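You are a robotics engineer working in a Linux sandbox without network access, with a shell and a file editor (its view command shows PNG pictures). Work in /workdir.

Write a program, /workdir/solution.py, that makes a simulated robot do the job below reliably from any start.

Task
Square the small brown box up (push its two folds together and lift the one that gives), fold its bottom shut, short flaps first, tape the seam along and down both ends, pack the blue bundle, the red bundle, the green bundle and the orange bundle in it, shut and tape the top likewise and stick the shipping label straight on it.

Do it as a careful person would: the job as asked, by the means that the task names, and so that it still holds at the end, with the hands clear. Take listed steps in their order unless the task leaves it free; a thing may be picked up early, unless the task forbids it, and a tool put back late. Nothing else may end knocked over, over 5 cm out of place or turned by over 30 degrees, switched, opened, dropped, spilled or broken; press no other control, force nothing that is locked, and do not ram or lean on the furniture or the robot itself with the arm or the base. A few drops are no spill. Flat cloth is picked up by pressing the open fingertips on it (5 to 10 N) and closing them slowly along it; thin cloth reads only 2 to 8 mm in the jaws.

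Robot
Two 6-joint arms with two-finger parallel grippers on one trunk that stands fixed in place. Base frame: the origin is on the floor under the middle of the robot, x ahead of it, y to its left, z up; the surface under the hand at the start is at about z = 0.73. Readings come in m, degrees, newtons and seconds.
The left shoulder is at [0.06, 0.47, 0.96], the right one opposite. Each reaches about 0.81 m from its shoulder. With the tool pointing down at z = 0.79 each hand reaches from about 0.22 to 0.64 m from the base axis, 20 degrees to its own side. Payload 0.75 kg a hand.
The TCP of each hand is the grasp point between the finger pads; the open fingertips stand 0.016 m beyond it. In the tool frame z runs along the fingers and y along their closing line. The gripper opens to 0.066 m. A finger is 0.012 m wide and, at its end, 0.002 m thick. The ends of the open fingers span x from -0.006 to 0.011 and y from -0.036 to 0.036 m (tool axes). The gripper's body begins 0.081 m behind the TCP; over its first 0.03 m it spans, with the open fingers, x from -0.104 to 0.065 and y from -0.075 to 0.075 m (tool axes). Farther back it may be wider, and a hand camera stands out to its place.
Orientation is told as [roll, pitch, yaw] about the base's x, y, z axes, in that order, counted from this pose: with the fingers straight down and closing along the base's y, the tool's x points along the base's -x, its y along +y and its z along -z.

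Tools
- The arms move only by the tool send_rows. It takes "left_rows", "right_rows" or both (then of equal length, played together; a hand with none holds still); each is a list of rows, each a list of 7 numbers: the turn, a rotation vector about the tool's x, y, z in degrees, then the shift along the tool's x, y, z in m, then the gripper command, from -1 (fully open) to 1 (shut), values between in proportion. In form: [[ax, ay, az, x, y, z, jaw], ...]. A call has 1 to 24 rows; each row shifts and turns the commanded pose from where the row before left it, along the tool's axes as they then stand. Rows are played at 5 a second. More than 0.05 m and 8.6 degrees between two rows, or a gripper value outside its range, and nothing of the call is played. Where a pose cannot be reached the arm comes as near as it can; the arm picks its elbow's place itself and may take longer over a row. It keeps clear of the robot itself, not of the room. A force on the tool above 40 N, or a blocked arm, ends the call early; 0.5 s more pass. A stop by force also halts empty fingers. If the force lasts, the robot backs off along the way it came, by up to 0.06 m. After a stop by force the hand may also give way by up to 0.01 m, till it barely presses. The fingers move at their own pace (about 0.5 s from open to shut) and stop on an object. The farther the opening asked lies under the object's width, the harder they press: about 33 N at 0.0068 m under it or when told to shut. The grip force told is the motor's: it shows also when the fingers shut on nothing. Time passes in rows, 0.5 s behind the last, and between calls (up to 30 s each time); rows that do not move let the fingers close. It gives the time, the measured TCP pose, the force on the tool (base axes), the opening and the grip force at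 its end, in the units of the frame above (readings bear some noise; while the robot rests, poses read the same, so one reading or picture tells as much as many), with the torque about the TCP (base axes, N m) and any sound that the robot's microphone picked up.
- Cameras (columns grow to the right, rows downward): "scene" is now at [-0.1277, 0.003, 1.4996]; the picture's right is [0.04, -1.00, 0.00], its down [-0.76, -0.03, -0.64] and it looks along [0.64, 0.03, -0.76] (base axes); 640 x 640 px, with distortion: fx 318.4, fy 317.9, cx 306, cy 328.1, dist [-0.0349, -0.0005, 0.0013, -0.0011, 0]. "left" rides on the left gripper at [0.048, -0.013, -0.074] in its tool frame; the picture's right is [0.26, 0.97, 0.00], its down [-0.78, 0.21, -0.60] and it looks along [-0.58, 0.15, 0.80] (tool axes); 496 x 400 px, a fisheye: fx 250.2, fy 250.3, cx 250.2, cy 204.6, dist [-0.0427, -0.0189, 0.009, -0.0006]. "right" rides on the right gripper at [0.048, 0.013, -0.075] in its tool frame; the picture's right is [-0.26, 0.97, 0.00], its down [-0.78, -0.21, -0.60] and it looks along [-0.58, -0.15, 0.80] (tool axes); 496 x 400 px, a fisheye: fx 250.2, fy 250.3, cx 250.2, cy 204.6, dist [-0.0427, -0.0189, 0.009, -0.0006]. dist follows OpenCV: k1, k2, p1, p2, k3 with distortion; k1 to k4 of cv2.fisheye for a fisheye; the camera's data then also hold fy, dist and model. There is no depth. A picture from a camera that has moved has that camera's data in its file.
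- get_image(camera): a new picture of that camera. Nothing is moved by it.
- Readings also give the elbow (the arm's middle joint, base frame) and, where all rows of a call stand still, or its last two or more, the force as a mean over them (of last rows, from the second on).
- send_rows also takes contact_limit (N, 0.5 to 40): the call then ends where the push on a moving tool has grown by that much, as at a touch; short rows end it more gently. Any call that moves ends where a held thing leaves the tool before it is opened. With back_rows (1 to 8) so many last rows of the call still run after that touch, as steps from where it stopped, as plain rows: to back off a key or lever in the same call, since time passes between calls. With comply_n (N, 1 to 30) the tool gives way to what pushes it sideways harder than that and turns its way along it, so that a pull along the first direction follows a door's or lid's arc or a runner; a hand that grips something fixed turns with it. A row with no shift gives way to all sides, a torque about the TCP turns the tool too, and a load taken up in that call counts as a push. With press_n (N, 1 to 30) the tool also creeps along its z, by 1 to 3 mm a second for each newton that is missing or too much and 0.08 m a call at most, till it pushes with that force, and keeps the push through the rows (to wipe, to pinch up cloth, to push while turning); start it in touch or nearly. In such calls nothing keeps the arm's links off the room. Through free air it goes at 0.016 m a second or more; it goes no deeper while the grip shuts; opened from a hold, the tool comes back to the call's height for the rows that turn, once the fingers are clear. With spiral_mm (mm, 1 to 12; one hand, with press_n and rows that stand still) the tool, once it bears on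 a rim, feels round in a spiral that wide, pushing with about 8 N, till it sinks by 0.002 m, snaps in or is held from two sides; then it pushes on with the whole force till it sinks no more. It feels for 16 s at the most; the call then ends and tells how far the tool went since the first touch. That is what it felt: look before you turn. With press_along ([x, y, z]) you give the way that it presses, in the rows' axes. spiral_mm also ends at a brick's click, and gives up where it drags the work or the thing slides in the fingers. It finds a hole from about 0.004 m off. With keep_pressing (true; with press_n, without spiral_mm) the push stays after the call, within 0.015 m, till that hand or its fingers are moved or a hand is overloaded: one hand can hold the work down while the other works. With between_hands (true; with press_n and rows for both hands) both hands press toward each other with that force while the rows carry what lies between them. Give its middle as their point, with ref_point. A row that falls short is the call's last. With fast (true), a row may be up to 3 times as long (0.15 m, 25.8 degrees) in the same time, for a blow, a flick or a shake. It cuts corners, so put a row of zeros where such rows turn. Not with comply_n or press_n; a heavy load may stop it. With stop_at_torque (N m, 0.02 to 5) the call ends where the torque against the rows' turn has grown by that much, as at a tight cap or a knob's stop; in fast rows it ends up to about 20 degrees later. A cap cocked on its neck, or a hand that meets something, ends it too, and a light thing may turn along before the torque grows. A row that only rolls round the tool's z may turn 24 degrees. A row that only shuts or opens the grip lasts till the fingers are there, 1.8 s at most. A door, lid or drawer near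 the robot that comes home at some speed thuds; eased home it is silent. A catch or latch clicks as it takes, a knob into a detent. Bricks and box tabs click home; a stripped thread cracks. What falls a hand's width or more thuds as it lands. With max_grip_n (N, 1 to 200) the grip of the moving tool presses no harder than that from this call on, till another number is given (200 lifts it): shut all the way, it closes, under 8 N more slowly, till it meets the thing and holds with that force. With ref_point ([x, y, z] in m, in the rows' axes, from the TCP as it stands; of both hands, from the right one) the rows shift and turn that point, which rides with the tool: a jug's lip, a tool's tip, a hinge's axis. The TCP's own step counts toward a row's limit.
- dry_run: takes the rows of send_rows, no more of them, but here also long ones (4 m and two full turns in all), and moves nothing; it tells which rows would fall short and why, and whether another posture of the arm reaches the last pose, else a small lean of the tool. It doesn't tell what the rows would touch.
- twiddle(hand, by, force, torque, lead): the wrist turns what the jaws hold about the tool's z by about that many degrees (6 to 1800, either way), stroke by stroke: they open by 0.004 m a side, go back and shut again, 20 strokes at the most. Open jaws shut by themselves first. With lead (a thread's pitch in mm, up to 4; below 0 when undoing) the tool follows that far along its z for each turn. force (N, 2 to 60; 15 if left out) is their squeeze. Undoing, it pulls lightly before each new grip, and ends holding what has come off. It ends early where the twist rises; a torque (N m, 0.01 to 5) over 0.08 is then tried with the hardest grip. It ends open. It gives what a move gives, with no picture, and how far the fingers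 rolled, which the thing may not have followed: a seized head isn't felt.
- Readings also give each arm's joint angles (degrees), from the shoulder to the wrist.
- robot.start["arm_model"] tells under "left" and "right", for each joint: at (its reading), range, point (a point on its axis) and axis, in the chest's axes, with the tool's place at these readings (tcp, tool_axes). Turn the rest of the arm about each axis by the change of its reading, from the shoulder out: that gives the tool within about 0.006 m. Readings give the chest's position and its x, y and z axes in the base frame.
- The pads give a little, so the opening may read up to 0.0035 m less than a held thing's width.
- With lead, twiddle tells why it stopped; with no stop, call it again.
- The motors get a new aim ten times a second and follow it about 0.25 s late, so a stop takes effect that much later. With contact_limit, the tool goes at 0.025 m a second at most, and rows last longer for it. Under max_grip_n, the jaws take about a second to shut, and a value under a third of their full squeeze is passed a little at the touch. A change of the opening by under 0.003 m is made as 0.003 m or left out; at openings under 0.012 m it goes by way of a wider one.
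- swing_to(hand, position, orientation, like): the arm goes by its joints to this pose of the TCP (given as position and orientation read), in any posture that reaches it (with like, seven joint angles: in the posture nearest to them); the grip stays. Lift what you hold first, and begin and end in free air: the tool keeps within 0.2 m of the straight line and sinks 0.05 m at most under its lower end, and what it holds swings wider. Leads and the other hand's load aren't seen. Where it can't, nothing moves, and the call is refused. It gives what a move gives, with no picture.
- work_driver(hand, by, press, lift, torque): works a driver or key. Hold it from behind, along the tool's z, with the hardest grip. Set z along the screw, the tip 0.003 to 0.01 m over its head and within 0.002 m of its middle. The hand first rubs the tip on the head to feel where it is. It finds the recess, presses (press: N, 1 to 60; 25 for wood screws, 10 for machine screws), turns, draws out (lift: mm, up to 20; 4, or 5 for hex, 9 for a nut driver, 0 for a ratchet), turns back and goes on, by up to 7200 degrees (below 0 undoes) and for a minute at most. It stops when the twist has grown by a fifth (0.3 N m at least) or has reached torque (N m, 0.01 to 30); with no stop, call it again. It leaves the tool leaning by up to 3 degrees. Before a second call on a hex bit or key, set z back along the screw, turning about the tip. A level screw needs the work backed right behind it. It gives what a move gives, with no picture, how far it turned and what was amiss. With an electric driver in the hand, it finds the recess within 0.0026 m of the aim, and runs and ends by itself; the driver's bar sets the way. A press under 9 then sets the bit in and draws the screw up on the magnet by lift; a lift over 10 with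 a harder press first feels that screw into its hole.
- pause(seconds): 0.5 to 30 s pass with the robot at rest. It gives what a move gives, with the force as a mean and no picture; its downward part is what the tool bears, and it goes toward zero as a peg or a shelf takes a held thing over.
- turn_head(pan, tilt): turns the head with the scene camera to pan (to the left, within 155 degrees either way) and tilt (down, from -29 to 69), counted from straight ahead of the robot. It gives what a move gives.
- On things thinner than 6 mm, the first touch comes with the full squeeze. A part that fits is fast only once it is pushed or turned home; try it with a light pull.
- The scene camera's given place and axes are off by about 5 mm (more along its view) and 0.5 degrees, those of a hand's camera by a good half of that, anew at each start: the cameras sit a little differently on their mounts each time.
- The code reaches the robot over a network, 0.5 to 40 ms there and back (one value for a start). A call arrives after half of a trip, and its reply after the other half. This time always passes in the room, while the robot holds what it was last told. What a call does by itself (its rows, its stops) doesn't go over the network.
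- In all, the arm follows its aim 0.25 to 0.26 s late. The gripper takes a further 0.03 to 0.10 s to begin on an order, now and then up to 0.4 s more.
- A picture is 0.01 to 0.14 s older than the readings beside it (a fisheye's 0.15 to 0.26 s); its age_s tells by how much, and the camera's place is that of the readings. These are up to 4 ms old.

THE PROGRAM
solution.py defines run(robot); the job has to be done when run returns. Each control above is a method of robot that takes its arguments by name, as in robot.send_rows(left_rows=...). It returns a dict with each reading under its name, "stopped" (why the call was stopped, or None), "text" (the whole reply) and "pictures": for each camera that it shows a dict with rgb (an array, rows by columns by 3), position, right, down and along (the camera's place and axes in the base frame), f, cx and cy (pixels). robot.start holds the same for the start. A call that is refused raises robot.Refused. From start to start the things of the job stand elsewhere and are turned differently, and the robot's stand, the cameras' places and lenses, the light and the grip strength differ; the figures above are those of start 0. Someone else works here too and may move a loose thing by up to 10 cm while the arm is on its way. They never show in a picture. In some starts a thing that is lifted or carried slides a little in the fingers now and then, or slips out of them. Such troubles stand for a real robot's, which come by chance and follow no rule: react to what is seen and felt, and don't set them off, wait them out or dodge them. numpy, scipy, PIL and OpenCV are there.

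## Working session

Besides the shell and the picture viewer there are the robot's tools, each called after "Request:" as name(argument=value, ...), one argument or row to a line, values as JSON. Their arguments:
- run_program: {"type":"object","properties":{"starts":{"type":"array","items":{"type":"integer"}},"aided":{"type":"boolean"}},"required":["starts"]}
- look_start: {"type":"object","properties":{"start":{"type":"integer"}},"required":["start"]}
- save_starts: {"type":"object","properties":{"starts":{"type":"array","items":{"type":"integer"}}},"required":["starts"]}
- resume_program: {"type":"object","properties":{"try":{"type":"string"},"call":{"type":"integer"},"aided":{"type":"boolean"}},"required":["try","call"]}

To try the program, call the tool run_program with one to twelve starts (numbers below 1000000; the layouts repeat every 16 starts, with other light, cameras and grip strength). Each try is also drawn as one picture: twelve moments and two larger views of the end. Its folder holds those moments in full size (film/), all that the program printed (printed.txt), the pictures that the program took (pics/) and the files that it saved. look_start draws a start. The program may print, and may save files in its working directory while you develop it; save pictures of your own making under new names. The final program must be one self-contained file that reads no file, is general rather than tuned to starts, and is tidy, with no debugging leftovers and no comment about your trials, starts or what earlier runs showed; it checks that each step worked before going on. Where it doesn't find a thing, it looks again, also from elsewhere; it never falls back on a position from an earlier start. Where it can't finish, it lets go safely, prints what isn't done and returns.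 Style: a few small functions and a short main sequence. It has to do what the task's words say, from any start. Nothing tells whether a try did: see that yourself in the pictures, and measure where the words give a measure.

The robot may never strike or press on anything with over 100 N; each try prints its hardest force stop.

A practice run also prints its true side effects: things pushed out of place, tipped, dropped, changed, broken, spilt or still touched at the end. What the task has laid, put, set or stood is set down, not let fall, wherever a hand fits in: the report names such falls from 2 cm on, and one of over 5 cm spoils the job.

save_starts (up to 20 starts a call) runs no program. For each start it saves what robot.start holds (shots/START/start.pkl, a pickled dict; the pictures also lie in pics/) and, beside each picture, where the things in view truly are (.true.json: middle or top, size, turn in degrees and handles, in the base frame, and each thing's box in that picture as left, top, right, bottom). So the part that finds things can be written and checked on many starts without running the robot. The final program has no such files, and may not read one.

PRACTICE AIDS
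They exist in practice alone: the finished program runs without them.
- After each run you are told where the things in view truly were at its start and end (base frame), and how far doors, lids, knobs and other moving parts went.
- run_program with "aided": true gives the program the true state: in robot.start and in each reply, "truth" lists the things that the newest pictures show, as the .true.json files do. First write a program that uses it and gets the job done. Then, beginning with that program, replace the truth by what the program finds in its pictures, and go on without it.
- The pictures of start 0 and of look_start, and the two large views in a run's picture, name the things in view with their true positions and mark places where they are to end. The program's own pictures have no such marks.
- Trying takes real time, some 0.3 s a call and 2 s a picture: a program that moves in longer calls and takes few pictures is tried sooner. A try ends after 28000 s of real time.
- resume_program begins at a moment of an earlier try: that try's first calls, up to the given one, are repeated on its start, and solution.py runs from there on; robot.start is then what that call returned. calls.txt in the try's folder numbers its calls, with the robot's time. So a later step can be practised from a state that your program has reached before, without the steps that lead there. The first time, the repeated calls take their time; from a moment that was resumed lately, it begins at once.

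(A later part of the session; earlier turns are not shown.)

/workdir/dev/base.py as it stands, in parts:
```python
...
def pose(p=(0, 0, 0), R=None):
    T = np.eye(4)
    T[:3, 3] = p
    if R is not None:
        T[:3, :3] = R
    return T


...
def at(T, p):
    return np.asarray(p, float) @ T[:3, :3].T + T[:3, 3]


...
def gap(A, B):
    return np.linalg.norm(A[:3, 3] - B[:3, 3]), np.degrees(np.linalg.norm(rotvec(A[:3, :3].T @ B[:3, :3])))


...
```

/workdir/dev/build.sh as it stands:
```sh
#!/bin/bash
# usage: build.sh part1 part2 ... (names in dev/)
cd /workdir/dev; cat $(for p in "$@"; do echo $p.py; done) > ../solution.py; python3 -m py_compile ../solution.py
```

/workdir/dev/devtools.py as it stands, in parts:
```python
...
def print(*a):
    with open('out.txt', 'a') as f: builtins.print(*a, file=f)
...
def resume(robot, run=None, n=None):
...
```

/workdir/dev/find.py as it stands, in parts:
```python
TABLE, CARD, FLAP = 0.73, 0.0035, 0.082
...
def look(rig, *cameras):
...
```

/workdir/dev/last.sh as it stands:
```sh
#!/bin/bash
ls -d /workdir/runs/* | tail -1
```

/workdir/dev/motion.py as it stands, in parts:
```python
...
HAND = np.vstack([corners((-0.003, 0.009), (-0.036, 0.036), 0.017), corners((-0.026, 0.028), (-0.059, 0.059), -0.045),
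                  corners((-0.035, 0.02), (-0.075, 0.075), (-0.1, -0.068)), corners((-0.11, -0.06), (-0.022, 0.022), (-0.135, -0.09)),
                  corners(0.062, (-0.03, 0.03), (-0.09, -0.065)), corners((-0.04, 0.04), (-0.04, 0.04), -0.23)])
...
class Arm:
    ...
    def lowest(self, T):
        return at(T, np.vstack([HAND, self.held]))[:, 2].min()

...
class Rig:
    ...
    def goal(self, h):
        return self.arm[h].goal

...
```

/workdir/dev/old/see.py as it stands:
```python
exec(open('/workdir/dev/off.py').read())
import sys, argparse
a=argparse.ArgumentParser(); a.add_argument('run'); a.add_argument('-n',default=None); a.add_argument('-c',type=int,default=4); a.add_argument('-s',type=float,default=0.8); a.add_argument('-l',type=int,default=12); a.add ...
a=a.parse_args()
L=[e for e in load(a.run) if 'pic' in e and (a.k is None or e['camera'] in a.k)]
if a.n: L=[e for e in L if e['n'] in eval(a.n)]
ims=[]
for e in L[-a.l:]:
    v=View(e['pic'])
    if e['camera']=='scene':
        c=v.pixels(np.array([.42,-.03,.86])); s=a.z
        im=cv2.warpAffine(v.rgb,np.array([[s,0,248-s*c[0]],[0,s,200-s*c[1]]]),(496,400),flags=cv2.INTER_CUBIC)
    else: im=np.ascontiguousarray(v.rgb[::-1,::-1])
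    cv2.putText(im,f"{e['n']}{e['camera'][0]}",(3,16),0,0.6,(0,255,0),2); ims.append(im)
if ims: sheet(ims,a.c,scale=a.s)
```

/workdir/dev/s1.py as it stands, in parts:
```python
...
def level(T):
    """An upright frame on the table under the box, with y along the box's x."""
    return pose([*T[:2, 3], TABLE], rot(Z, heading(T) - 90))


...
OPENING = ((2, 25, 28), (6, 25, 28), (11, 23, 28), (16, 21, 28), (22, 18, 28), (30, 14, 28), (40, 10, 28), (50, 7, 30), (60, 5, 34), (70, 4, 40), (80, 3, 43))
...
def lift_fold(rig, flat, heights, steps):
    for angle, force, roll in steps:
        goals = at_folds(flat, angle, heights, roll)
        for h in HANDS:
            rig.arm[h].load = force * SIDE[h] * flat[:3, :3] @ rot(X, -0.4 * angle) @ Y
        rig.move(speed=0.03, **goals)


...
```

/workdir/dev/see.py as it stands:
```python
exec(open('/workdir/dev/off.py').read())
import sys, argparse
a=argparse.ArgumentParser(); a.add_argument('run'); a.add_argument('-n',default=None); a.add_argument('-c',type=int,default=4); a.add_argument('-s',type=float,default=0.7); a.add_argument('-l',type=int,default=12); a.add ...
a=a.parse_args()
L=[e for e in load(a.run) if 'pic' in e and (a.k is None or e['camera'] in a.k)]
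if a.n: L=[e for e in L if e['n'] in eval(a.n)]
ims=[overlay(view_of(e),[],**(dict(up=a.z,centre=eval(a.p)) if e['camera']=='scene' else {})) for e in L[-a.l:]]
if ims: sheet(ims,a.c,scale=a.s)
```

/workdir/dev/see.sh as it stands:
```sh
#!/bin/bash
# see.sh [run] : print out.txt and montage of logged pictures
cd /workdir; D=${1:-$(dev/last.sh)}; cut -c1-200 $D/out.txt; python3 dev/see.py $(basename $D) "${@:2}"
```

Request:
run_program(
  starts=[15,0,3,10],
  aided=true,
)

```text
start 15: the program ran to its end; ended at 181 s after 149 calls; force stops 0; side effects: none; picture: runs/069_start15/film.png
truly, at the start (base frame, m): small brown box middle [0.446, 0.022, 0.732], turned -90.0 degrees; blue bundle middle [0.291, 0.351, 0.78], turned -101.0 degrees; small brown box inside top [0.391, 0.022, 0.816], turned -90.0 degrees; red bundle middle [0.411, 0.281, 0.78], turned -86.0 degrees; green bundle middle [0.484, 0.33, 0.78], turned -79.0 degrees; orange bundle middle [0.586, 0.354, 0.78], turned 112.0 degrees; shipping label middle [0.521, -0.34, 0.805], turned -90.0 degrees; small brown box left bottom flap middle [0.347, 0.05, 0.739], turned to 0.0 degrees (shut 90.0, open 0.0); small brown box front bottom flap middle [0.343, 0.022, 0.732], turned to 0.0 degrees (shut 90.0, open 0.0); small brown box left wall middle [0.446, 0.05, 0.739], turned to 2.0 degrees (shut 90.0, open 0.0); small brown box back bottom flap middle [0.343, -0.142, 0.741], turned to 0.0 degrees (shut 90.0, open 0.0); small brown box back wall middle [0.446, -0.142, 0.741], turned to 178.0 degrees (shut 90.0, open 0.0); small brown box left top flap middle [0.545, 0.05, 0.739], turned to 0.0 degrees (shut 90.0, open 0.0); small brown box front top flap middle [0.549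, 0.022, 0.732], turned to 0.0 degrees (shut 90.0, open 0.0); small brown box back top flap middle [0.549, -0.142, 0.741], turned to 0.0 degrees (shut 90.0, open 0.0); leaflet middle [0.735, -0.06, 0.863], turned -90.0 degrees
truly, at the end (base frame, m): small brown box middle [0.413, -0.13, 0.732], turned -90.0 degrees; blue bundle middle [0.291, 0.351, 0.78], turned -101.0 degrees; small brown box inside top [0.358, -0.131, 0.816], turned -90.0 degrees; red bundle middle [0.396, 0.343, 0.78], turned -86.0 degrees; green bundle middle [0.484, 0.33, 0.78], turned -79.0 degrees; orange bundle middle [0.586, 0.354, 0.78], turned 112.0 degrees; shipping label middle [0.521, -0.34, 0.805], turned -90.0 degrees; red tape gun middle [0.45, -0.493, 0.759], turned 5.0 degrees; small brown box right bottom flap middle [0.315, -0.24, 0.816], turned to -0.0 degrees (shut 90.0, open 0.0); small brown box right wall middle [0.414, -0.239, 0.816], turned to 92.2 degrees (shut 90.0, open 0.0); small brown box right top flap middle [0.512, -0.239, 0.816], turned to -0.0 degrees (shut 90.0, open 0.0); label feeder middle [0.547, -0.34, 0.767], turned -90.0 degrees; small brown box back bottom flap middle [0.31, -0.125, 0.9], turned to 0.0 degrees (shut 90.0, open 0.0); small brown box back wall middle [0.413, -0.124, 0.9], turned to 87.8 degrees (shut 90.0, open 0.0); small brown box back top flap middle [0.516, -0.124, 0.9], turned to 0.0 degrees (shut 90.0, open 0.0)
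truly, parts that move: small brown box left bottom flap turns from 90 (shut) to 0 (open) degrees: 0 at the start, 0 to 0 on the way, 0 at the end; small brown box front bottom flap turns from 90 (shut) to 0 (open) degrees: 0 at the start, 0 to 0 on the way, 0 at the end; small brown box left wall turns from 90 (shut) to 0 (open) degrees: 2 at the start, 2 to 135 on the way, 92.2 at the end; small brown box back bottom flap turns from 90 (shut) to 0 (open) degrees: 0 at the start, 0 to 0 on the way, 0 at the end; small brown box back wall turns from 90 (shut) to 0 (open) degrees: 178 at the start, 45 to 178 on the way, 87.8 at the end; small brown box left top flap turns from 90 (shut) to 0 (open) degrees: 0 at the start, 0 to 0 on the way, 0 at the end; small brown box front top flap turns from 90 (shut) to 0 (open) degrees: 0 at the start, 0 to 0.1 on the way, 0.1 at the end; small brown box back top flap turns from 90 (shut) to 0 (open) degrees: 0 at the start, 0 to 0 on the way, 0 at the end

start 0: the program ran to its end; ended at 227 s after 199 calls; force stops 0; side effects: none; picture: runs/069_start0/film.png
truly, at the start (base frame, m): small brown box middle [0.374, -0.004, 0.732], turned -67.0 degrees; blue bundle middle [0.308, 0.216, 0.78], turned -81.0 degrees; small brown box inside top [0.324, -0.025, 0.816], turned -67.0 degrees; red bundle middle [0.46, 0.269, 0.78], turned 17.0 degrees; green bundle middle [0.622, 0.327, 0.78], turned 106.0 degrees; orange bundle middle [0.476, 0.171, 0.78], turned -3.0 degrees; shipping label middle [0.463, -0.37, 0.805], turned -90.0 degrees; small brown box left wall middle [0.364, 0.022, 0.739], turned to 2.0 degrees (shut 90.0, open 0.0); small brown box left bottom flap middle [0.273, -0.017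, 0.739], turned to 0.0 degrees (shut 90.0, open 0.0); small brown box front bottom flap middle [0.28, -0.044, 0.732], turned to 0.0 degrees (shut 90.0, open 0.0); small brown box back wall middle [0.439, -0.155, 0.741], turned to 178.0 degrees (shut 90.0, open 0.0); small brown box back bottom flap middle [0.345, -0.196, 0.741], turned to 0.0 degrees (shut 90.0, open 0.0); small brown box left top flap middle [0.454, 0.061, 0.739], turned to 0.0 degrees (shut 90.0, open 0.0); small brown box front top flap middle [0.469, 0.037, 0.732], turned to 0.0 degrees (shut 90.0, open 0.0); small brown box back top flap middle [0.534, -0.115, 0.741], turned to 0.0 degrees (shut 90.0, open 0.0); leaflet middle [0.71, -0.115, 0.863], turned -88.0 degrees
truly, at the end (base frame, m): small brown box middle [0.409, -0.097, 0.732], turned -91.0 degrees; blue bundle middle [0.284, 0.26, 0.78], turned -96.0 degrees; red bundle middle [0.459, 0.323, 0.78], turned 2.0 degrees; green bundle middle [0.622, 0.327, 0.78], turned 106.0 degrees; orange bundle middle [0.588, 0.198, 0.78], turned -18.0 degrees; shipping label middle [0.463, -0.37, 0.805], turned -90.0 degrees; red tape gun middle [0.459, -0.576, 0.759], turned 20.0 degrees; label feeder middle [0.489, -0.37, 0.767], turned -90.0 degrees; small brown box right wall middle [0.407, -0.206, 0.816], turned to 92.2 degrees (shut 90.0, open 0.0); small brown box right bottom flap middle [0.309, -0.204, 0.816], turned to -0.0 degrees (shut 90.0, open 0.0); small brown box right top flap middle [0.506, -0.207, 0.816], turned to 0.0 degrees (shut 90.0, open 0.0); small brown box back wall middle [0.41, -0.09, 0.9], turned to 87.8 degrees (shut 90.0, open 0.0); small brown box back bottom flap middle [0.307, -0.088, 0.9], turned to 0.0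 degrees (shut 90.0, open 0.0); small brown box back top flap middle [0.512, -0.093, 0.9], turned to 0.0 degrees (shut 90.0, open 0.0)
truly, parts that move: small brown box left wall turns from 90 (shut) to 0 (open) degrees: 2 at the start, 2 to 135 on the way, 92.2 at the end; small brown box left bottom flap turns from 90 (shut) to 0 (open) degrees: 0 at the start, 0 to 0 on the way, 0 at the end; small brown box front bottom flap turns from 90 (shut) to 0 (open) degrees: 0 at the start, 0 to 0 on the way, 0 at the end; small brown box back wall turns from 90 (shut) to 0 (open) degrees: 178 at the start, 45 to 178 on the way, 87.8 at the end; small brown box back bottom flap turns from 90 (shut) to 0 (open) degrees: 0 at the start, 0 to 0 on the way, 0 at the end; small brown box left top flap turns from 90 (shut) to 0 (open) degrees: 0 at the start, 0 to 0 on the way, 0 at the end; small brown box front top flap turns from 90 (shut) to 0 (open) degrees: 0 at the start, 0 to 0.3 on the way, 0.3 at the end; small brown box back top flap turns from 90 (shut) to 0 (open) degrees: 0 at the start, 0 to 0 on the way, 0 at the end

start 3: the program ran to its end; ended at 241 s after 207 calls; force stops 0; side effects: none; picture: runs/069_start3/film.png
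truly, at the start (base frame, m): small brown box middle [0.446, 0.072, 0.732], turned -90.0 degrees; blue bundle middle [0.28, 0.12, 0.78], turned 89.0 degrees; small brown box inside top [0.391, 0.072, 0.816], turned -90.0 degrees; red bundle middle [0.352, 0.299, 0.78], turned -39.0 degrees; green bundle middle [0.505, 0.282, 0.78], turned -95.0 degrees; orange bundle middle [0.636, 0.353, 0.78], turned -141.0 degrees; shipping label middle [0.391, -0.267, 0.805], turned -105.0 degrees; small brown box back bottom flap middle [0.343, -0.092, 0.741], turned to 0.0 degrees (shut 90.0, open 0.0); small brown box back wall middle [0.446, -0.092, 0.741], turned to 178.0 degrees (shut 90.0, open 0.0); small brown box front bottom flap middle [0.343, 0.072, 0.732], turned to 0.0 degrees (shut 90.0, open 0.0); small brown box left bottom flap middle [0.347, 0.1, 0.739], turned to 0.0 degrees (shut 90.0, open 0.0); label feeder middle [0.416, -0.274, 0.767], turned -105.0 degrees; small brown box left wall middle [0.446, 0.1, 0.739], turned to 2.0 degrees (shut 90.0, open 0.0); small brown box back top flap middle [0.549, -0.092, 0.741], turned to 0.0 degrees (shut 90.0, open 0.0); small brown box front top flap middle [0.549, 0.072, 0.732], turned to 0.0 degrees (shut 90.0, open 0.0); small brown box left top flap middle [0.545, 0.1, 0.739], turned to 0.0 degrees (shut 90.0, open 0.0)
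truly, at the end (base frame, m): small brown box middle [0.408, 0.159, 0.732], turned -91.0 degrees; blue bundle middle [0.278, 0.361, 0.78], turned 89.0 degrees; small brown box inside top [0.353, 0.161, 0.816], turned -91.0 degrees; red bundle middle [0.409, 0.427, 0.78], turned -39.0 degrees; green bundle middle [0.53, 0.407, 0.78], turned -94.0 degrees; orange bundle middle [0.636, 0.353, 0.78], turned -141.0 degrees; shipping label middle [0.391, -0.267, 0.805], turned -105.0 degrees; red tape gun middle [0.514, -0.432, 0.759], turned 2.0 degrees; label feeder middle [0.416, -0.274, 0.767], turned -105.0 degrees; small brown box left bottom flap middle [0.31, 0.202, 0.779], turned to 0.3 degrees (shut 90.0, open 0.0); small brown box left wall middle [0.409, 0.2, 0.779], turned to 31.9 degrees (shut 90.0, open 0.0); small brown box left top flap middle [0.507, 0.198, 0.779], turned to 0.3 degrees (shut 90.0, open 0.0); small brown box front bottom flap middle [0.305, 0.162, 0.732], turned to 0.0 degrees (shut 90.0, open 0.0)
truly, parts that move: small brown box back bottom flap turns from 90 (shut) to 0 (open) degrees: 0 at the start, 0 to 0.1 on the way, 0.1 at the end; small brown box back wall turns from 90 (shut) to 0 (open) degrees: 178 at the start, 88.1 to 178 on the way, 148.1 at the end; small brown box front bottom flap turns from 90 (shut) to 0 (open) degrees: 0 at the start, 0 to 0 on the way, 0 at the end; small brown box left bottom flap turns from 90 (shut) to 0 (open) degrees: 0 at the start, 0 to 0.3 on the way, 0.3 at the end; small brown box left wall turns from 90 (shut) to 0 (open) degrees: 2 at the start, 2 to 91.9 on the way, 31.9 at the end; small brown box back top flap turns from 90 (shut) to 0 (open) degrees: 0 at the start, 0 to 0.1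 on the way, 0.1 at the end; small brown box front top flap turns from 90 (shut) to 0 (open) degrees: 0 at the start, 0 to 0.2 on the way, 0 at the end; small brown box left top flap turns from 90 (shut) to 0 (open) degrees: 0 at the start, 0 to 0.3 on the way, 0.3 at the end

start 10: the program ran to its end; ended at 232 s after 202 calls; force stops 0; side effects: none; picture: runs/069_start10/film.png
truly, at the start (base frame, m): blue bundle middle [0.375, 0.277, 0.78], turned -120.0 degrees; small brown box inside top [0.4, -0.02, 0.816], turned -89.0 degrees; red bundle middle [0.466, 0.21, 0.78], turned -91.0 degrees; green bundle middle [0.533, 0.315, 0.78], turned -88.0 degrees; orange bundle middle [0.688, 0.216, 0.78], turned 59.0 degrees; shipping label middle [0.546, -0.38, 0.805], turned -83.0 degrees; small brown box back bottom flap middle [0.355, -0.185, 0.741], turned to 0.0 degrees (shut 90.0, open 0.0); small brown box front bottom flap middle [0.352, -0.021, 0.732], turned to 0.0 degrees (shut 90.0, open 0.0); small brown box left bottom flap middle [0.356, 0.007, 0.739], turned to 0.0 degrees (shut 90.0, open 0.0); small brown box back wall middle [0.457, -0.184, 0.741], turned to 178.0 degrees (shut 90.0, open 0.0); small brown box left wall middle [0.454, 0.009, 0.739], turned to 2.0 degrees (shut 90.0, open 0.0); small brown box back top flap middle [0.56, -0.182, 0.741], turned to 0.0 degrees (shut 90.0, open 0.0); small brown box front top flap middle [0.557, -0.018, 0.732], turned to 0.0 degrees (shut 90.0, open 0.0); small brown box left top flap middle [0.553, 0.01, 0.739], turned to 0.0 degrees (shut 90.0, open 0.0); label feeder middle [0.571, -0.377, 0.767], turned -83.0 degrees
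truly, at the end (base frame, m): small brown box middle [0.412, -0.162, 0.732], turned -89.0 degrees; blue bundle middle [0.354, 0.298, 0.78], turned -120.0 degrees; red bundle middle [0.455, 0.279, 0.78], turned -91.0 degrees; green bundle middle [0.533, 0.315, 0.78], turned -88.0 degrees; orange bundle middle [0.688, 0.216, 0.78], turned 59.0 degrees; shipping label middle [0.546, -0.38, 0.805], turned -83.0 degrees; small brown box right bottom flap middle [0.315, -0.271, 0.816], turned to -0.0 degrees (shut 90.0, open 0.0); small brown box right wall middle [0.413, -0.27, 0.816], turned to 92.2 degrees (shut 90.0, open 0.0); small brown box right top flap middle [0.512, -0.269, 0.816], turned to -0.0 degrees (shut 90.0, open 0.0); small brown box back bottom flap middle [0.309, -0.156, 0.9], turned to 0.0 degrees (shut 90.0, open 0.0); small brown box back wall middle [0.412, -0.155, 0.9], turned to 87.8 degrees (shut 90.0, open 0.0); label feeder middle [0.571, -0.377, 0.767], turned -83.0 degrees; small brown box back top flap middle [0.514, -0.154, 0.9], turned to 0.0 degrees (shut 90.0, open 0.0); red tape gun middle [0.572, -0.584, 0.759], turned -4.0 degrees; small brown box front bottom flap middle [0.309, -0.163, 0.732], turned to 0.0 degrees (shut 90.0, open 0.0)
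truly, parts that move: small brown box back bottom flap turns from 90 (shut) to 0 (open) degrees: 0 at the start, 0 to 0 on the way, 0 at the end; small brown box front bottom flap turns from 90 (shut) to 0 (open) degrees: 0 at the start, 0 to 0 on the way, 0 at the end; small brown box left bottom flap turns from 90 (shut) to 0 (open) degrees: 0 at the start, 0 to 0 on the way, 0 at the end; small brown box back wall turns from 90 (shut) to 0 (open) degrees: 178 at the start, 45 to 178 on the way, 87.8 at the end; small brown box left wall turns from 90 (shut) to 0 (open) degrees: 2 at the start, 2 to 135 on the way, 92.2 at the end; small brown box back top flap turns from 90 (shut) to 0 (open) degrees: 0 at the start, 0 to 0 on the way, 0 at the end; small brown box front top flap turns from 90 (shut) to 0 (open) degrees: 0 at the start, 0 to 0.2 on the way, 0.2 at the end; small brown box left top flap turns from 90 (shut) to 0 (open) degrees: 0 at the start, 0 to 0 on the way, 0 at the end
```

```bash
cd /workdir; tail -n 8 runs/069*/out.txt | cut -c1-200; python3 dev/trace.py 069_start3 -f square_up,drag -t F; python3 dev/trace.py 069_start10 -f square_up -d 2
```

```text
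==> runs/069_start0/out.txt <==
(np.float64(0.24200000000000008), np.float64(0.4440000000000005))
[ 0.4002 -0.0938  0.8183] 92.66344283660976

==> runs/069_start10/out.txt <==
(np.float64(0.29400000000000015), np.float64(0.4520000000000005))
[ 0.4084 -0.1565  0.816 ] 91.95339551884902

==> runs/069_start15/out.txt <==
(np.float64(0.24200000000000008), np.float64(0.49200000000000055))
[ 0.4017 -0.1277  0.8197] 92.7680590680816

==> runs/069_start3/out.txt <==
(np.float64(0.24600000000000008), np.float64(0.5480000000000006))
    ~~~~~~^^^^^^^^^^^^^^^^^^^^^^^^^^^^^^^^^^^^^^^^^^^^^^^^^^^^^^^^^^^^^^^^^^^^^^^^^^^^^^^^^^^^^^^^^^^^^^^^^^^^^^^^^^^^^^  File "solution.py", line 804, in locate    seen.box = seek(rig, "left", "box",
== 069_start3 207 calls 241.4 s
131 make_room/drag/reach_for_box box[446 -10 737] az90 th2  L[-4 -3 -2]F[0 0 4]
133 make_room/drag/reach_for_box box[446 -10 737] az90 th2  R[-2 2 0]F[1 1 3]
134 make_room/drag/reach_for_box box[446 -10 737] az90 th2  L[-1 2 -4]F[ 0  1 -2] R[-0 -0 -1]F[-5 -4  2]
135 make_room/drag/reach_for_box box[446 -10 737] az90 th2  L[1 -0 4]F[ 4 -4 -4]
136 make_room/drag/reach_for_box box[446 -10 737] az90 th2  L[2 -0 4]F[1 0 0]
139 make_room/drag box[446 -10 737] az90 th2  L[-2 3 1]F[-3  4 10] R[-2 -5 2]F[-5 -5 17]
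140 make_room/drag box[447 -10 737] az90 th2  L[-2 3 1]F[-1  2 12] R[-1 -4 2]F[-5 -7 18]
141 make_room/drag box[408 76 737] az91 th2  L[4 4 2]F[ 5 -4  0] R[6 -3 2]F[ -3 -10   9]
142 make_room/drag/rise box[404 80 737] az89 th2  L[4 4 -1]F[-1  0 -4] R[-3 5 4]F[ 4  6 -4]
152 square_up/reach_for_box/enter box[404 80 737] az89 th2  L[-2 -1 2]F[2 0 4]
154 square_up/reach_for_box/enter box[404 80 737] az89 th2  R[-3 1 1]F[0 1 2]
155 square_up/reach_for_box/settle box[404 80 737] az89 th2  L[-1 -1 -0]F[-5  0  2] R[-1 -1 -0]F[0 1 2]
158 square_up/_played box[404 80 737] az89 th2  L[3 -1 8]F[-12   8  26] R[1 -1 8]F[-10 -11  20]
159 square_up/_played box[404 80 737] az89 th2  L[4 1 2]F[-1  2 -2] R[3 -0 1]F[ 0 -1 -5]
160 square_up/settle/_played box[404 80 737] az89 th2  R[1 2 1]F[ 6  5 -4]
161 square_up/settle/_played box[404 80 737] az89 th2  R[-2 -1 -1]F[ 5  5 -4]
162 square_up/settle/_played box[404 80 737] az89 th2  R[-1 -1 -1]F[ 0  1 -1]
163 square_up/_played box[404 79 737] az90 th2  L[4 0 3]F[-2  1  2] R[2 -1 -1]F[-5 -5  2]
164 square_up/lift_fold box[404 79 737] az90 th2  L[4 -2 3]F[ 0 10  0] R[2 1 -1]F[ 4 -6  0]
165 square_up/lift_fold box[404 79 737] az89 th2  L[4 -2 3]F[ 2 23  0] R[1 1 -1]F[  3 -19  -1]
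166 square_up/lift_fold box[404 79 738] az89 th3  L[4 -2 3]F[-1 24  0] R[1 2 -4]F[  8 -14  -6]
167 square_up/lift_fold box[404 79 744] az89 th8  L[4 -1 3]F[-2 24 -1] R[0 2 -3]F[  6 -17  -4]
168 square_up/lift_fold box[403 78 752] az89 th13  L[5 -2 4]F[-2 23  2] R[-1 2 -3]F[ -1 -22  -4]
169 square_up/lift_fold box[404 77 760] az90 th19  L[4 -1 4]F[-3 21  3] R[1 4 1]F[  0 -19  -2]
170 square_up/lift_fold box[404 75 769] az90 th26  L[4 -2 2]F[-4 20  2] R[1 5 2]F[  1 -14   0]
171 square_up/lift_fold box[403 69 780] az89 th34  L[4 -3 2]F[-5 14  3] R[-1 5 1]F[  0 -10  -1]
172 square_up/lift_fold box[402 60 791] az89 th44  L[2 -4 3]F[-6 10  2] R[-1 5 0]F[ 1 -6 -2]
173 square_up/lift_fold box[401 49 800] az89 th54  L[1 -5 2]F[-4  6  1] R[-3 5 -1]F[ 2 -4 -2]
174 square_up/lift_fold box[402 38 809] az89 roll-1 th59  L[3 -1 2]F[-4  6  2] R[-3 3 -1]F[ 0 -2 -2]
175 square_up/lift_fold box[406 27 815] az88 roll-2 th67  L[9 3 2]F[-2  8  7] R[-1 3 -0]F[ 4  1 -2]
176 square_up/lift_fold box[409 17 818] az87 roll-2 th73  L[15 14 3]F[-5 17 14] R[-0 1 -2]F[ 0 -2 -3]
177 square_up/_played box[410 16 814] az87 th77  R[2 -3 10]F[-1 -3 16]
178 square_up/_played box[411 32 872] az91 roll48 th92  L[6 13 -3]F[ 1  5 -7]
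181 square_up/_played box[406 89 778] az89 th32  R[-1 1 1]F[ -8 -12  -1]
183 square_up/_played box[406 89 777] az89 th32  R[1 -0 1]F[6 9 0]
184 square_up/rise box[406 89 778] az89 th32  R[1 -1 1]F[ 1  2 -3]
== 069_start10 202 calls 232.4 s
123 square_up/reach_for_box/enter box[411 -82 737] az90 th2  L[-4 0 -2]
125 square_up/reach_for_box/enter box[411 -82 737] az90 th2  R[-1 2 1]
126 square_up/reach_for_box/settle box[411 -82 737] az90 th2  L[-2 1 -2] R[0 -0 -1]
127 square_up/reach_for_box/settle box[411 -82 737] az90 th2  L[0 0 -1]
130 square_up/_played box[411 -82 737] az90 th2  L[5 -3 8] R[-1 -1 7]
131 square_up/_played box[411 -82 737] az90 th2  L[5 -1 3] R[0 -3 -1]
132 square_up/settle/_played box[411 -82 737] az90 th2  R[0 0 1]
133 square_up/settle/_played box[411 -82 737] az90 th2  R[1 1 2]
134 square_up/settle/_played box[411 -82 737] az90 th2  R[2 0 0]
135 square_up/_played box[411 -82 737] az90 th2  L[6 -0 4] R[-0 -2 -2]
136 square_up/lift_fold box[411 -83 737] az90 th2  L[5 -3 5] R[-0 0 -2]
137 square_up/lift_fold box[410 -82 737] az90 th2  L[5 -3 5] R[-1 1 -2]
138 square_up/lift_fold box[410 -82 738] az90 th3  L[5 -3 4] R[-2 1 -5]
139 square_up/lift_fold box[410 -82 745] az90 th8  L[5 -3 5] R[-1 1 -3]
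140 square_up/lift_fold box[409 -83 752] az90 th13  L[4 -3 5] R[-2 1 -3]
141 square_up/lift_fold box[410 -84 761] az90 th19  L[6 -2 6] R[-2 3 -1]
142 square_up/lift_fold box[410 -87 770] az90 th25  L[5 -2 7] R[-1 3 -1]
143 square_up/lift_fold box[410 -92 780] az90 th33  L[6 -2 7] R[-1 4 -1]
144 square_up/lift_fold box[410 -101 793] az90 roll1 th45  L[5 -5 8] R[-0 3 1]
145 square_up/lift_fold box[409 -112 802] az90 roll1 th54  L[4 -4 7] R[-2 3 -1]
146 square_up/lift_fold box[408 -125 809] az90 th63  L[3 -5 6] R[-1 1 -3]
147 square_up/lift_fold box[408 -138 815] az90 th72  L[3 -4 7] R[-2 1 -3]
148 square_up/lift_fold box[409 -151 819] az90 th82  L[3 -2 6] R[-2 2 -2]
149 square_up/_played box[409 -147 818] az91 th85  R[0 2 15]
150 square_up/_played box[410 -147 816] az91 th84  L[1 0 1]
153 square_up/_played box[413 -87 792] az91 th135  R[1 1 6]
155 square_up/_played box[412 -145 815] az91 th102  R[0 6 12]
156 square_up/rise box[412 -158 816] az91 th92  R[1 -3 -1]
```

```bash
cd /workdir; python3 dev/trace.py 069_start3 171 178 -t q; python3 dev/trace.py 069_start15 -f lift_fold -t F | tail -12;  cat > dev/t2.py <<'E'
@guarded
def run(robot):
    rig, seen = resume(robot,'069',172)
    flat = level(seen.box.T); a=np.radians(40)
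    heights={'left':at(rig.goal('left'),[.003,-.002,.016])[2]-TABLE,'right':at(rig.goal('right'),[.003,-.033,.016])[2]-TABLE-.165*np.sin(a)}; print(heights)
    for s in OPENING[7:]:
        look(rig,'left'); lift_fold(rig,flat,heights,[s]); print(s, at(rig.pose('left'),HAND)[:,2].argmin(), rig.arm['left'].lowest(rig.pose('left')), gap(rig.pose('left'),rig.goal('left')))
    look(rig,'left','scene','right')
E
dev/build.sh base motion vision find s1 devtools t2; sed -n 170,176p runs/069_start3/calls.txt
```

```text
== 069_start3 207 calls 241.4 s
171 square_up/lift_fold box[403 69 780] az89 th34  L[4 -3 2]q[ 20  31 122  59  31 -32] R[-1 5 1]q[47 31 89 10 51 39]
172 square_up/lift_fold box[402 60 791] az89 th44  L[2 -4 3]q[ 23  31 120  59  31 -30] R[-1 5 0]q[47 29 87  9 55 40]
173 square_up/lift_fold box[401 49 800] az89 th54  L[1 -5 2]q[ 25  33 119  63  31 -31] R[-3 5 -1]q[47 27 86  9 58 41]
174 square_up/lift_fold box[402 38 809] az89 roll-1 th59  L[3 -1 2]q[ 26  34 118  71  32 -37] R[-3 3 -1]q[47 26 84  8 60 42]
175 square_up/lift_fold box[406 27 815] az88 roll-2 th67  L[9 3 2]q[ 27  37 116  82  36 -46] R[-1 3 -0]q[47 25 83  8 62 42]
176 square_up/lift_fold box[409 17 818] az87 roll-2 th73  L[15 14 3]q[ 30  39 114  87  37 -48] R[-0 1 -2]q[47 25 82  8 63 42]
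177 square_up/_played box[410 16 814] az87 th77  R[2 -3 10]q[48 27 83  8 61 42]
178 square_up/_played box[411 32 872] az91 roll48 th92  L[6 13 -3]q[ 28  13 114  57  46 -11]
120 square_up/lift_fold box[412 -63 737] az90 th2  L[1 -2 2]F[ 2 23  1] R[-1 1 -1]F[  3 -23   1]
121 square_up/lift_fold box[411 -63 739] az90 th3  L[1 -2 1]F[ 0 24  1] R[-2 2 -2]F[  6 -19  -5]
122 square_up/lift_fold box[411 -63 745] az90 th8  L[0 -1 2]F[-1 24  3] R[-2 2 -2]F[  3 -20  -4]
123 square_up/lift_fold box[410 -63 752] az90 th13  L[1 -0 2]F[-5 25  2] R[-4 3 -2]F[ -1 -21  -2]
124 square_up/lift_fold box[411 -65 760] az90 th18  L[2 -1 4]F[-6 26  3] R[-3 3 -1]F[ -1 -19  -1]
125 square_up/lift_fold box[412 -68 769] az89 th25  L[3 -1 4]F[-6 22  2] R[-2 4 0]F[ -1 -17  -1]
126 square_up/lift_fold box[411 -74 781] az90 th34  L[1 -3 5]F[-5 17  2] R[-3 4 1]F[  0 -12   0]
127 square_up/lift_fold box[411 -83 792] az90 th44  L[1 -4 5]F[-5 13  3] R[-3 4 0]F[-1 -7 -2]
128 square_up/lift_fold box[410 -93 801] az90 th54  L[-1 -4 5]F[-5  9  3] R[-3 3 -2]F[ 0 -4 -3]
129 square_up/lift_fold box[410 -105 809] az89 th62  L[0 -2 4]F[-6  8  3] R[-3 2 -2]F[-1 -3 -4]
130 square_up/lift_fold box[411 -118 815] az89 th71  L[1 -2 3]F[-4  7  2] R[-3 3 -2]F[ 0 -2 -2]
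131 square_up/lift_fold box[411 -131 818] az89 th80  L[1 -0 3]F[-4  6  3] R[-3 2 -2]F[ 0 -2 -4]
170 185.3 s send_rows
171 186.7 s send_rows
172 188.0 s send_rows
173 189.4 s send_rows
174 190.7 s send_rows
175 192.6 s send_rows
176 194.1 s send_rows
```

Request:
resume_program(
  try="069_start3",
  call=172,
  aided=true,
)

```text
start 3: the program ran to its end; ended at 199 s after 16 calls; force stops 0; side effects: ship right is still touched; ship back is still touched; ship left is still touched; picture: runs/070_start3/film.png
truly, at the start (base frame, m): small brown box middle [0.446, 0.072, 0.732], turned -90.0 degrees; blue bundle middle [0.28, 0.12, 0.78], turned 89.0 degrees; small brown box inside top [0.391, 0.072, 0.816], turned -90.0 degrees; red bundle middle [0.352, 0.299, 0.78], turned -39.0 degrees; green bundle middle [0.505, 0.282, 0.78], turned -95.0 degrees; orange bundle middle [0.636, 0.353, 0.78], turned -141.0 degrees; shipping label middle [0.391, -0.267, 0.805], turned -105.0 degrees; small brown box back bottom flap middle [0.343, -0.092, 0.741], turned to 0.0 degrees (shut 90.0, open 0.0); small brown box back wall middle [0.446, -0.092, 0.741], turned to 178.0 degrees (shut 90.0, open 0.0); small brown box front bottom flap middle [0.343, 0.072, 0.732], turned to 0.0 degrees (shut 90.0, open 0.0); small brown box left bottom flap middle [0.347, 0.1, 0.739], turned to 0.0 degrees (shut 90.0, open 0.0); label feeder middle [0.416, -0.274, 0.767], turned -105.0 degrees; small brown box left wall middle [0.446, 0.1, 0.739], turned to 2.0 degrees (shut 90.0, open 0.0); small brown box back top flap middle [0.549, -0.092, 0.741], turned to 0.0 degrees (shut 90.0, open 0.0); small brown box front top flap middle [0.549, 0.072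, 0.732], turned to 0.0 degrees (shut 90.0, open 0.0); small brown box left top flap middle [0.545, 0.1, 0.739], turned to 0.0 degrees (shut 90.0, open 0.0)
truly, at the end (base frame, m): small brown box middle [0.409, 0.034, 0.736], turned -93.0 degrees; blue bundle middle [0.278, 0.361, 0.78], turned 89.0 degrees; small brown box inside top [0.355, 0.04, 0.821], turned -93.0 degrees; red bundle middle [0.409, 0.427, 0.78], turned -39.0 degrees; green bundle middle [0.53, 0.407, 0.78], turned -94.0 degrees; orange bundle middle [0.636, 0.353, 0.78], turned -141.0 degrees; shipping label middle [0.391, -0.267, 0.805], turned -105.0 degrees; small brown box left wall middle [0.415, 0.126, 0.815], turned to 74.3 degrees (shut 90.0, open 0.0); small brown box back wall middle [0.408, -0.004, 0.9], turned to 105.7 degrees (shut 90.0, open 0.0); small brown box right wall middle [0.402, -0.097, 0.822], turned to 74.3 degrees (shut 90.0, open 0.0); small brown box left bottom flap middle [0.316, 0.132, 0.815], turned to 0.0 degrees (shut 90.0, open 0.0); small brown box back bottom flap middle [0.305, 0.002, 0.901], turned to 0.0 degrees (shut 90.0, open 0.0); small brown box right bottom flap middle [0.303, -0.091, 0.822], turned to -0.0 degrees (shut 90.0, open 0.0); small brown box left top flap middle [0.514, 0.121, 0.814], turned to 0.0 degrees (shut 90.0, open 0.0); small brown box front bottom flap middle [0.307, 0.04, 0.737], turned to 0.0 degrees (shut 90.0, open 0.0); small brown box back top flap middle [0.51, -0.01, 0.9], turned to 0.0 degrees (shut 90.0, open 0.0)
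truly, parts that move: small brown box back bottom flap turns from 90 (shut) to 0 (open) degrees: 0 at the start, 0 to 0 on the way, 0 at the end; small brown box back wall turns from 90 (shut) to 0 (open) degrees: 178 at the start, 105.7 to 178 on the way, 105.7 at the end; small brown box front bottom flap turns from 90 (shut) to 0 (open) degrees: 0 at the start, 0 to 0 on the way, 0 at the end; small brown box left bottom flap turns from 90 (shut) to 0 (open) degrees: 0 at the start, 0 to 0 on the way, 0 at the end; small brown box left wall turns from 90 (shut) to 0 (open) degrees: 2 at the start, 2 to 74.3 on the way, 74.3 at the end; small brown box back top flap turns from 90 (shut) to 0 (open) degrees: 0 at the start, 0 to 0 on the way, 0 at the end; small brown box front top flap turns from 90 (shut) to 0 (open) degrees: 0 at the start, 0 to 0.1 on the way, 0.1 at the end; small brown box left top flap turns from 90 (shut) to 0 (open) degrees: 0 at the start, 0 to 0 on the way, 0 at the end
```

```bash
cd /workdir; dev/see.sh "" -l 7 -s .9 -c 4 -z 3 -p .4,.15,.78
```

```text
RESUMED 172
{'left': np.float64(0.00010789617621986825), 'right': np.float64(0.012273036947830093)}
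(50, 7, 30) 3 0.7120139571871622 (np.float64(0.004771967152232065), np.float64(0.6924421828518529))
(60, 5, 34) 3 0.7097879843808224 (np.float64(0.0035834439747900134), np.float64(0.6878912166535484))
(70, 4, 40) 3 0.707115023832345 (np.float64(0.008965133974523583), np.float64(0.9897455033400303))
(80, 3, 43) 3 0.7058834054779873 (np.float64(0.021143418042442956), np.float64(2.230782778925731))
```

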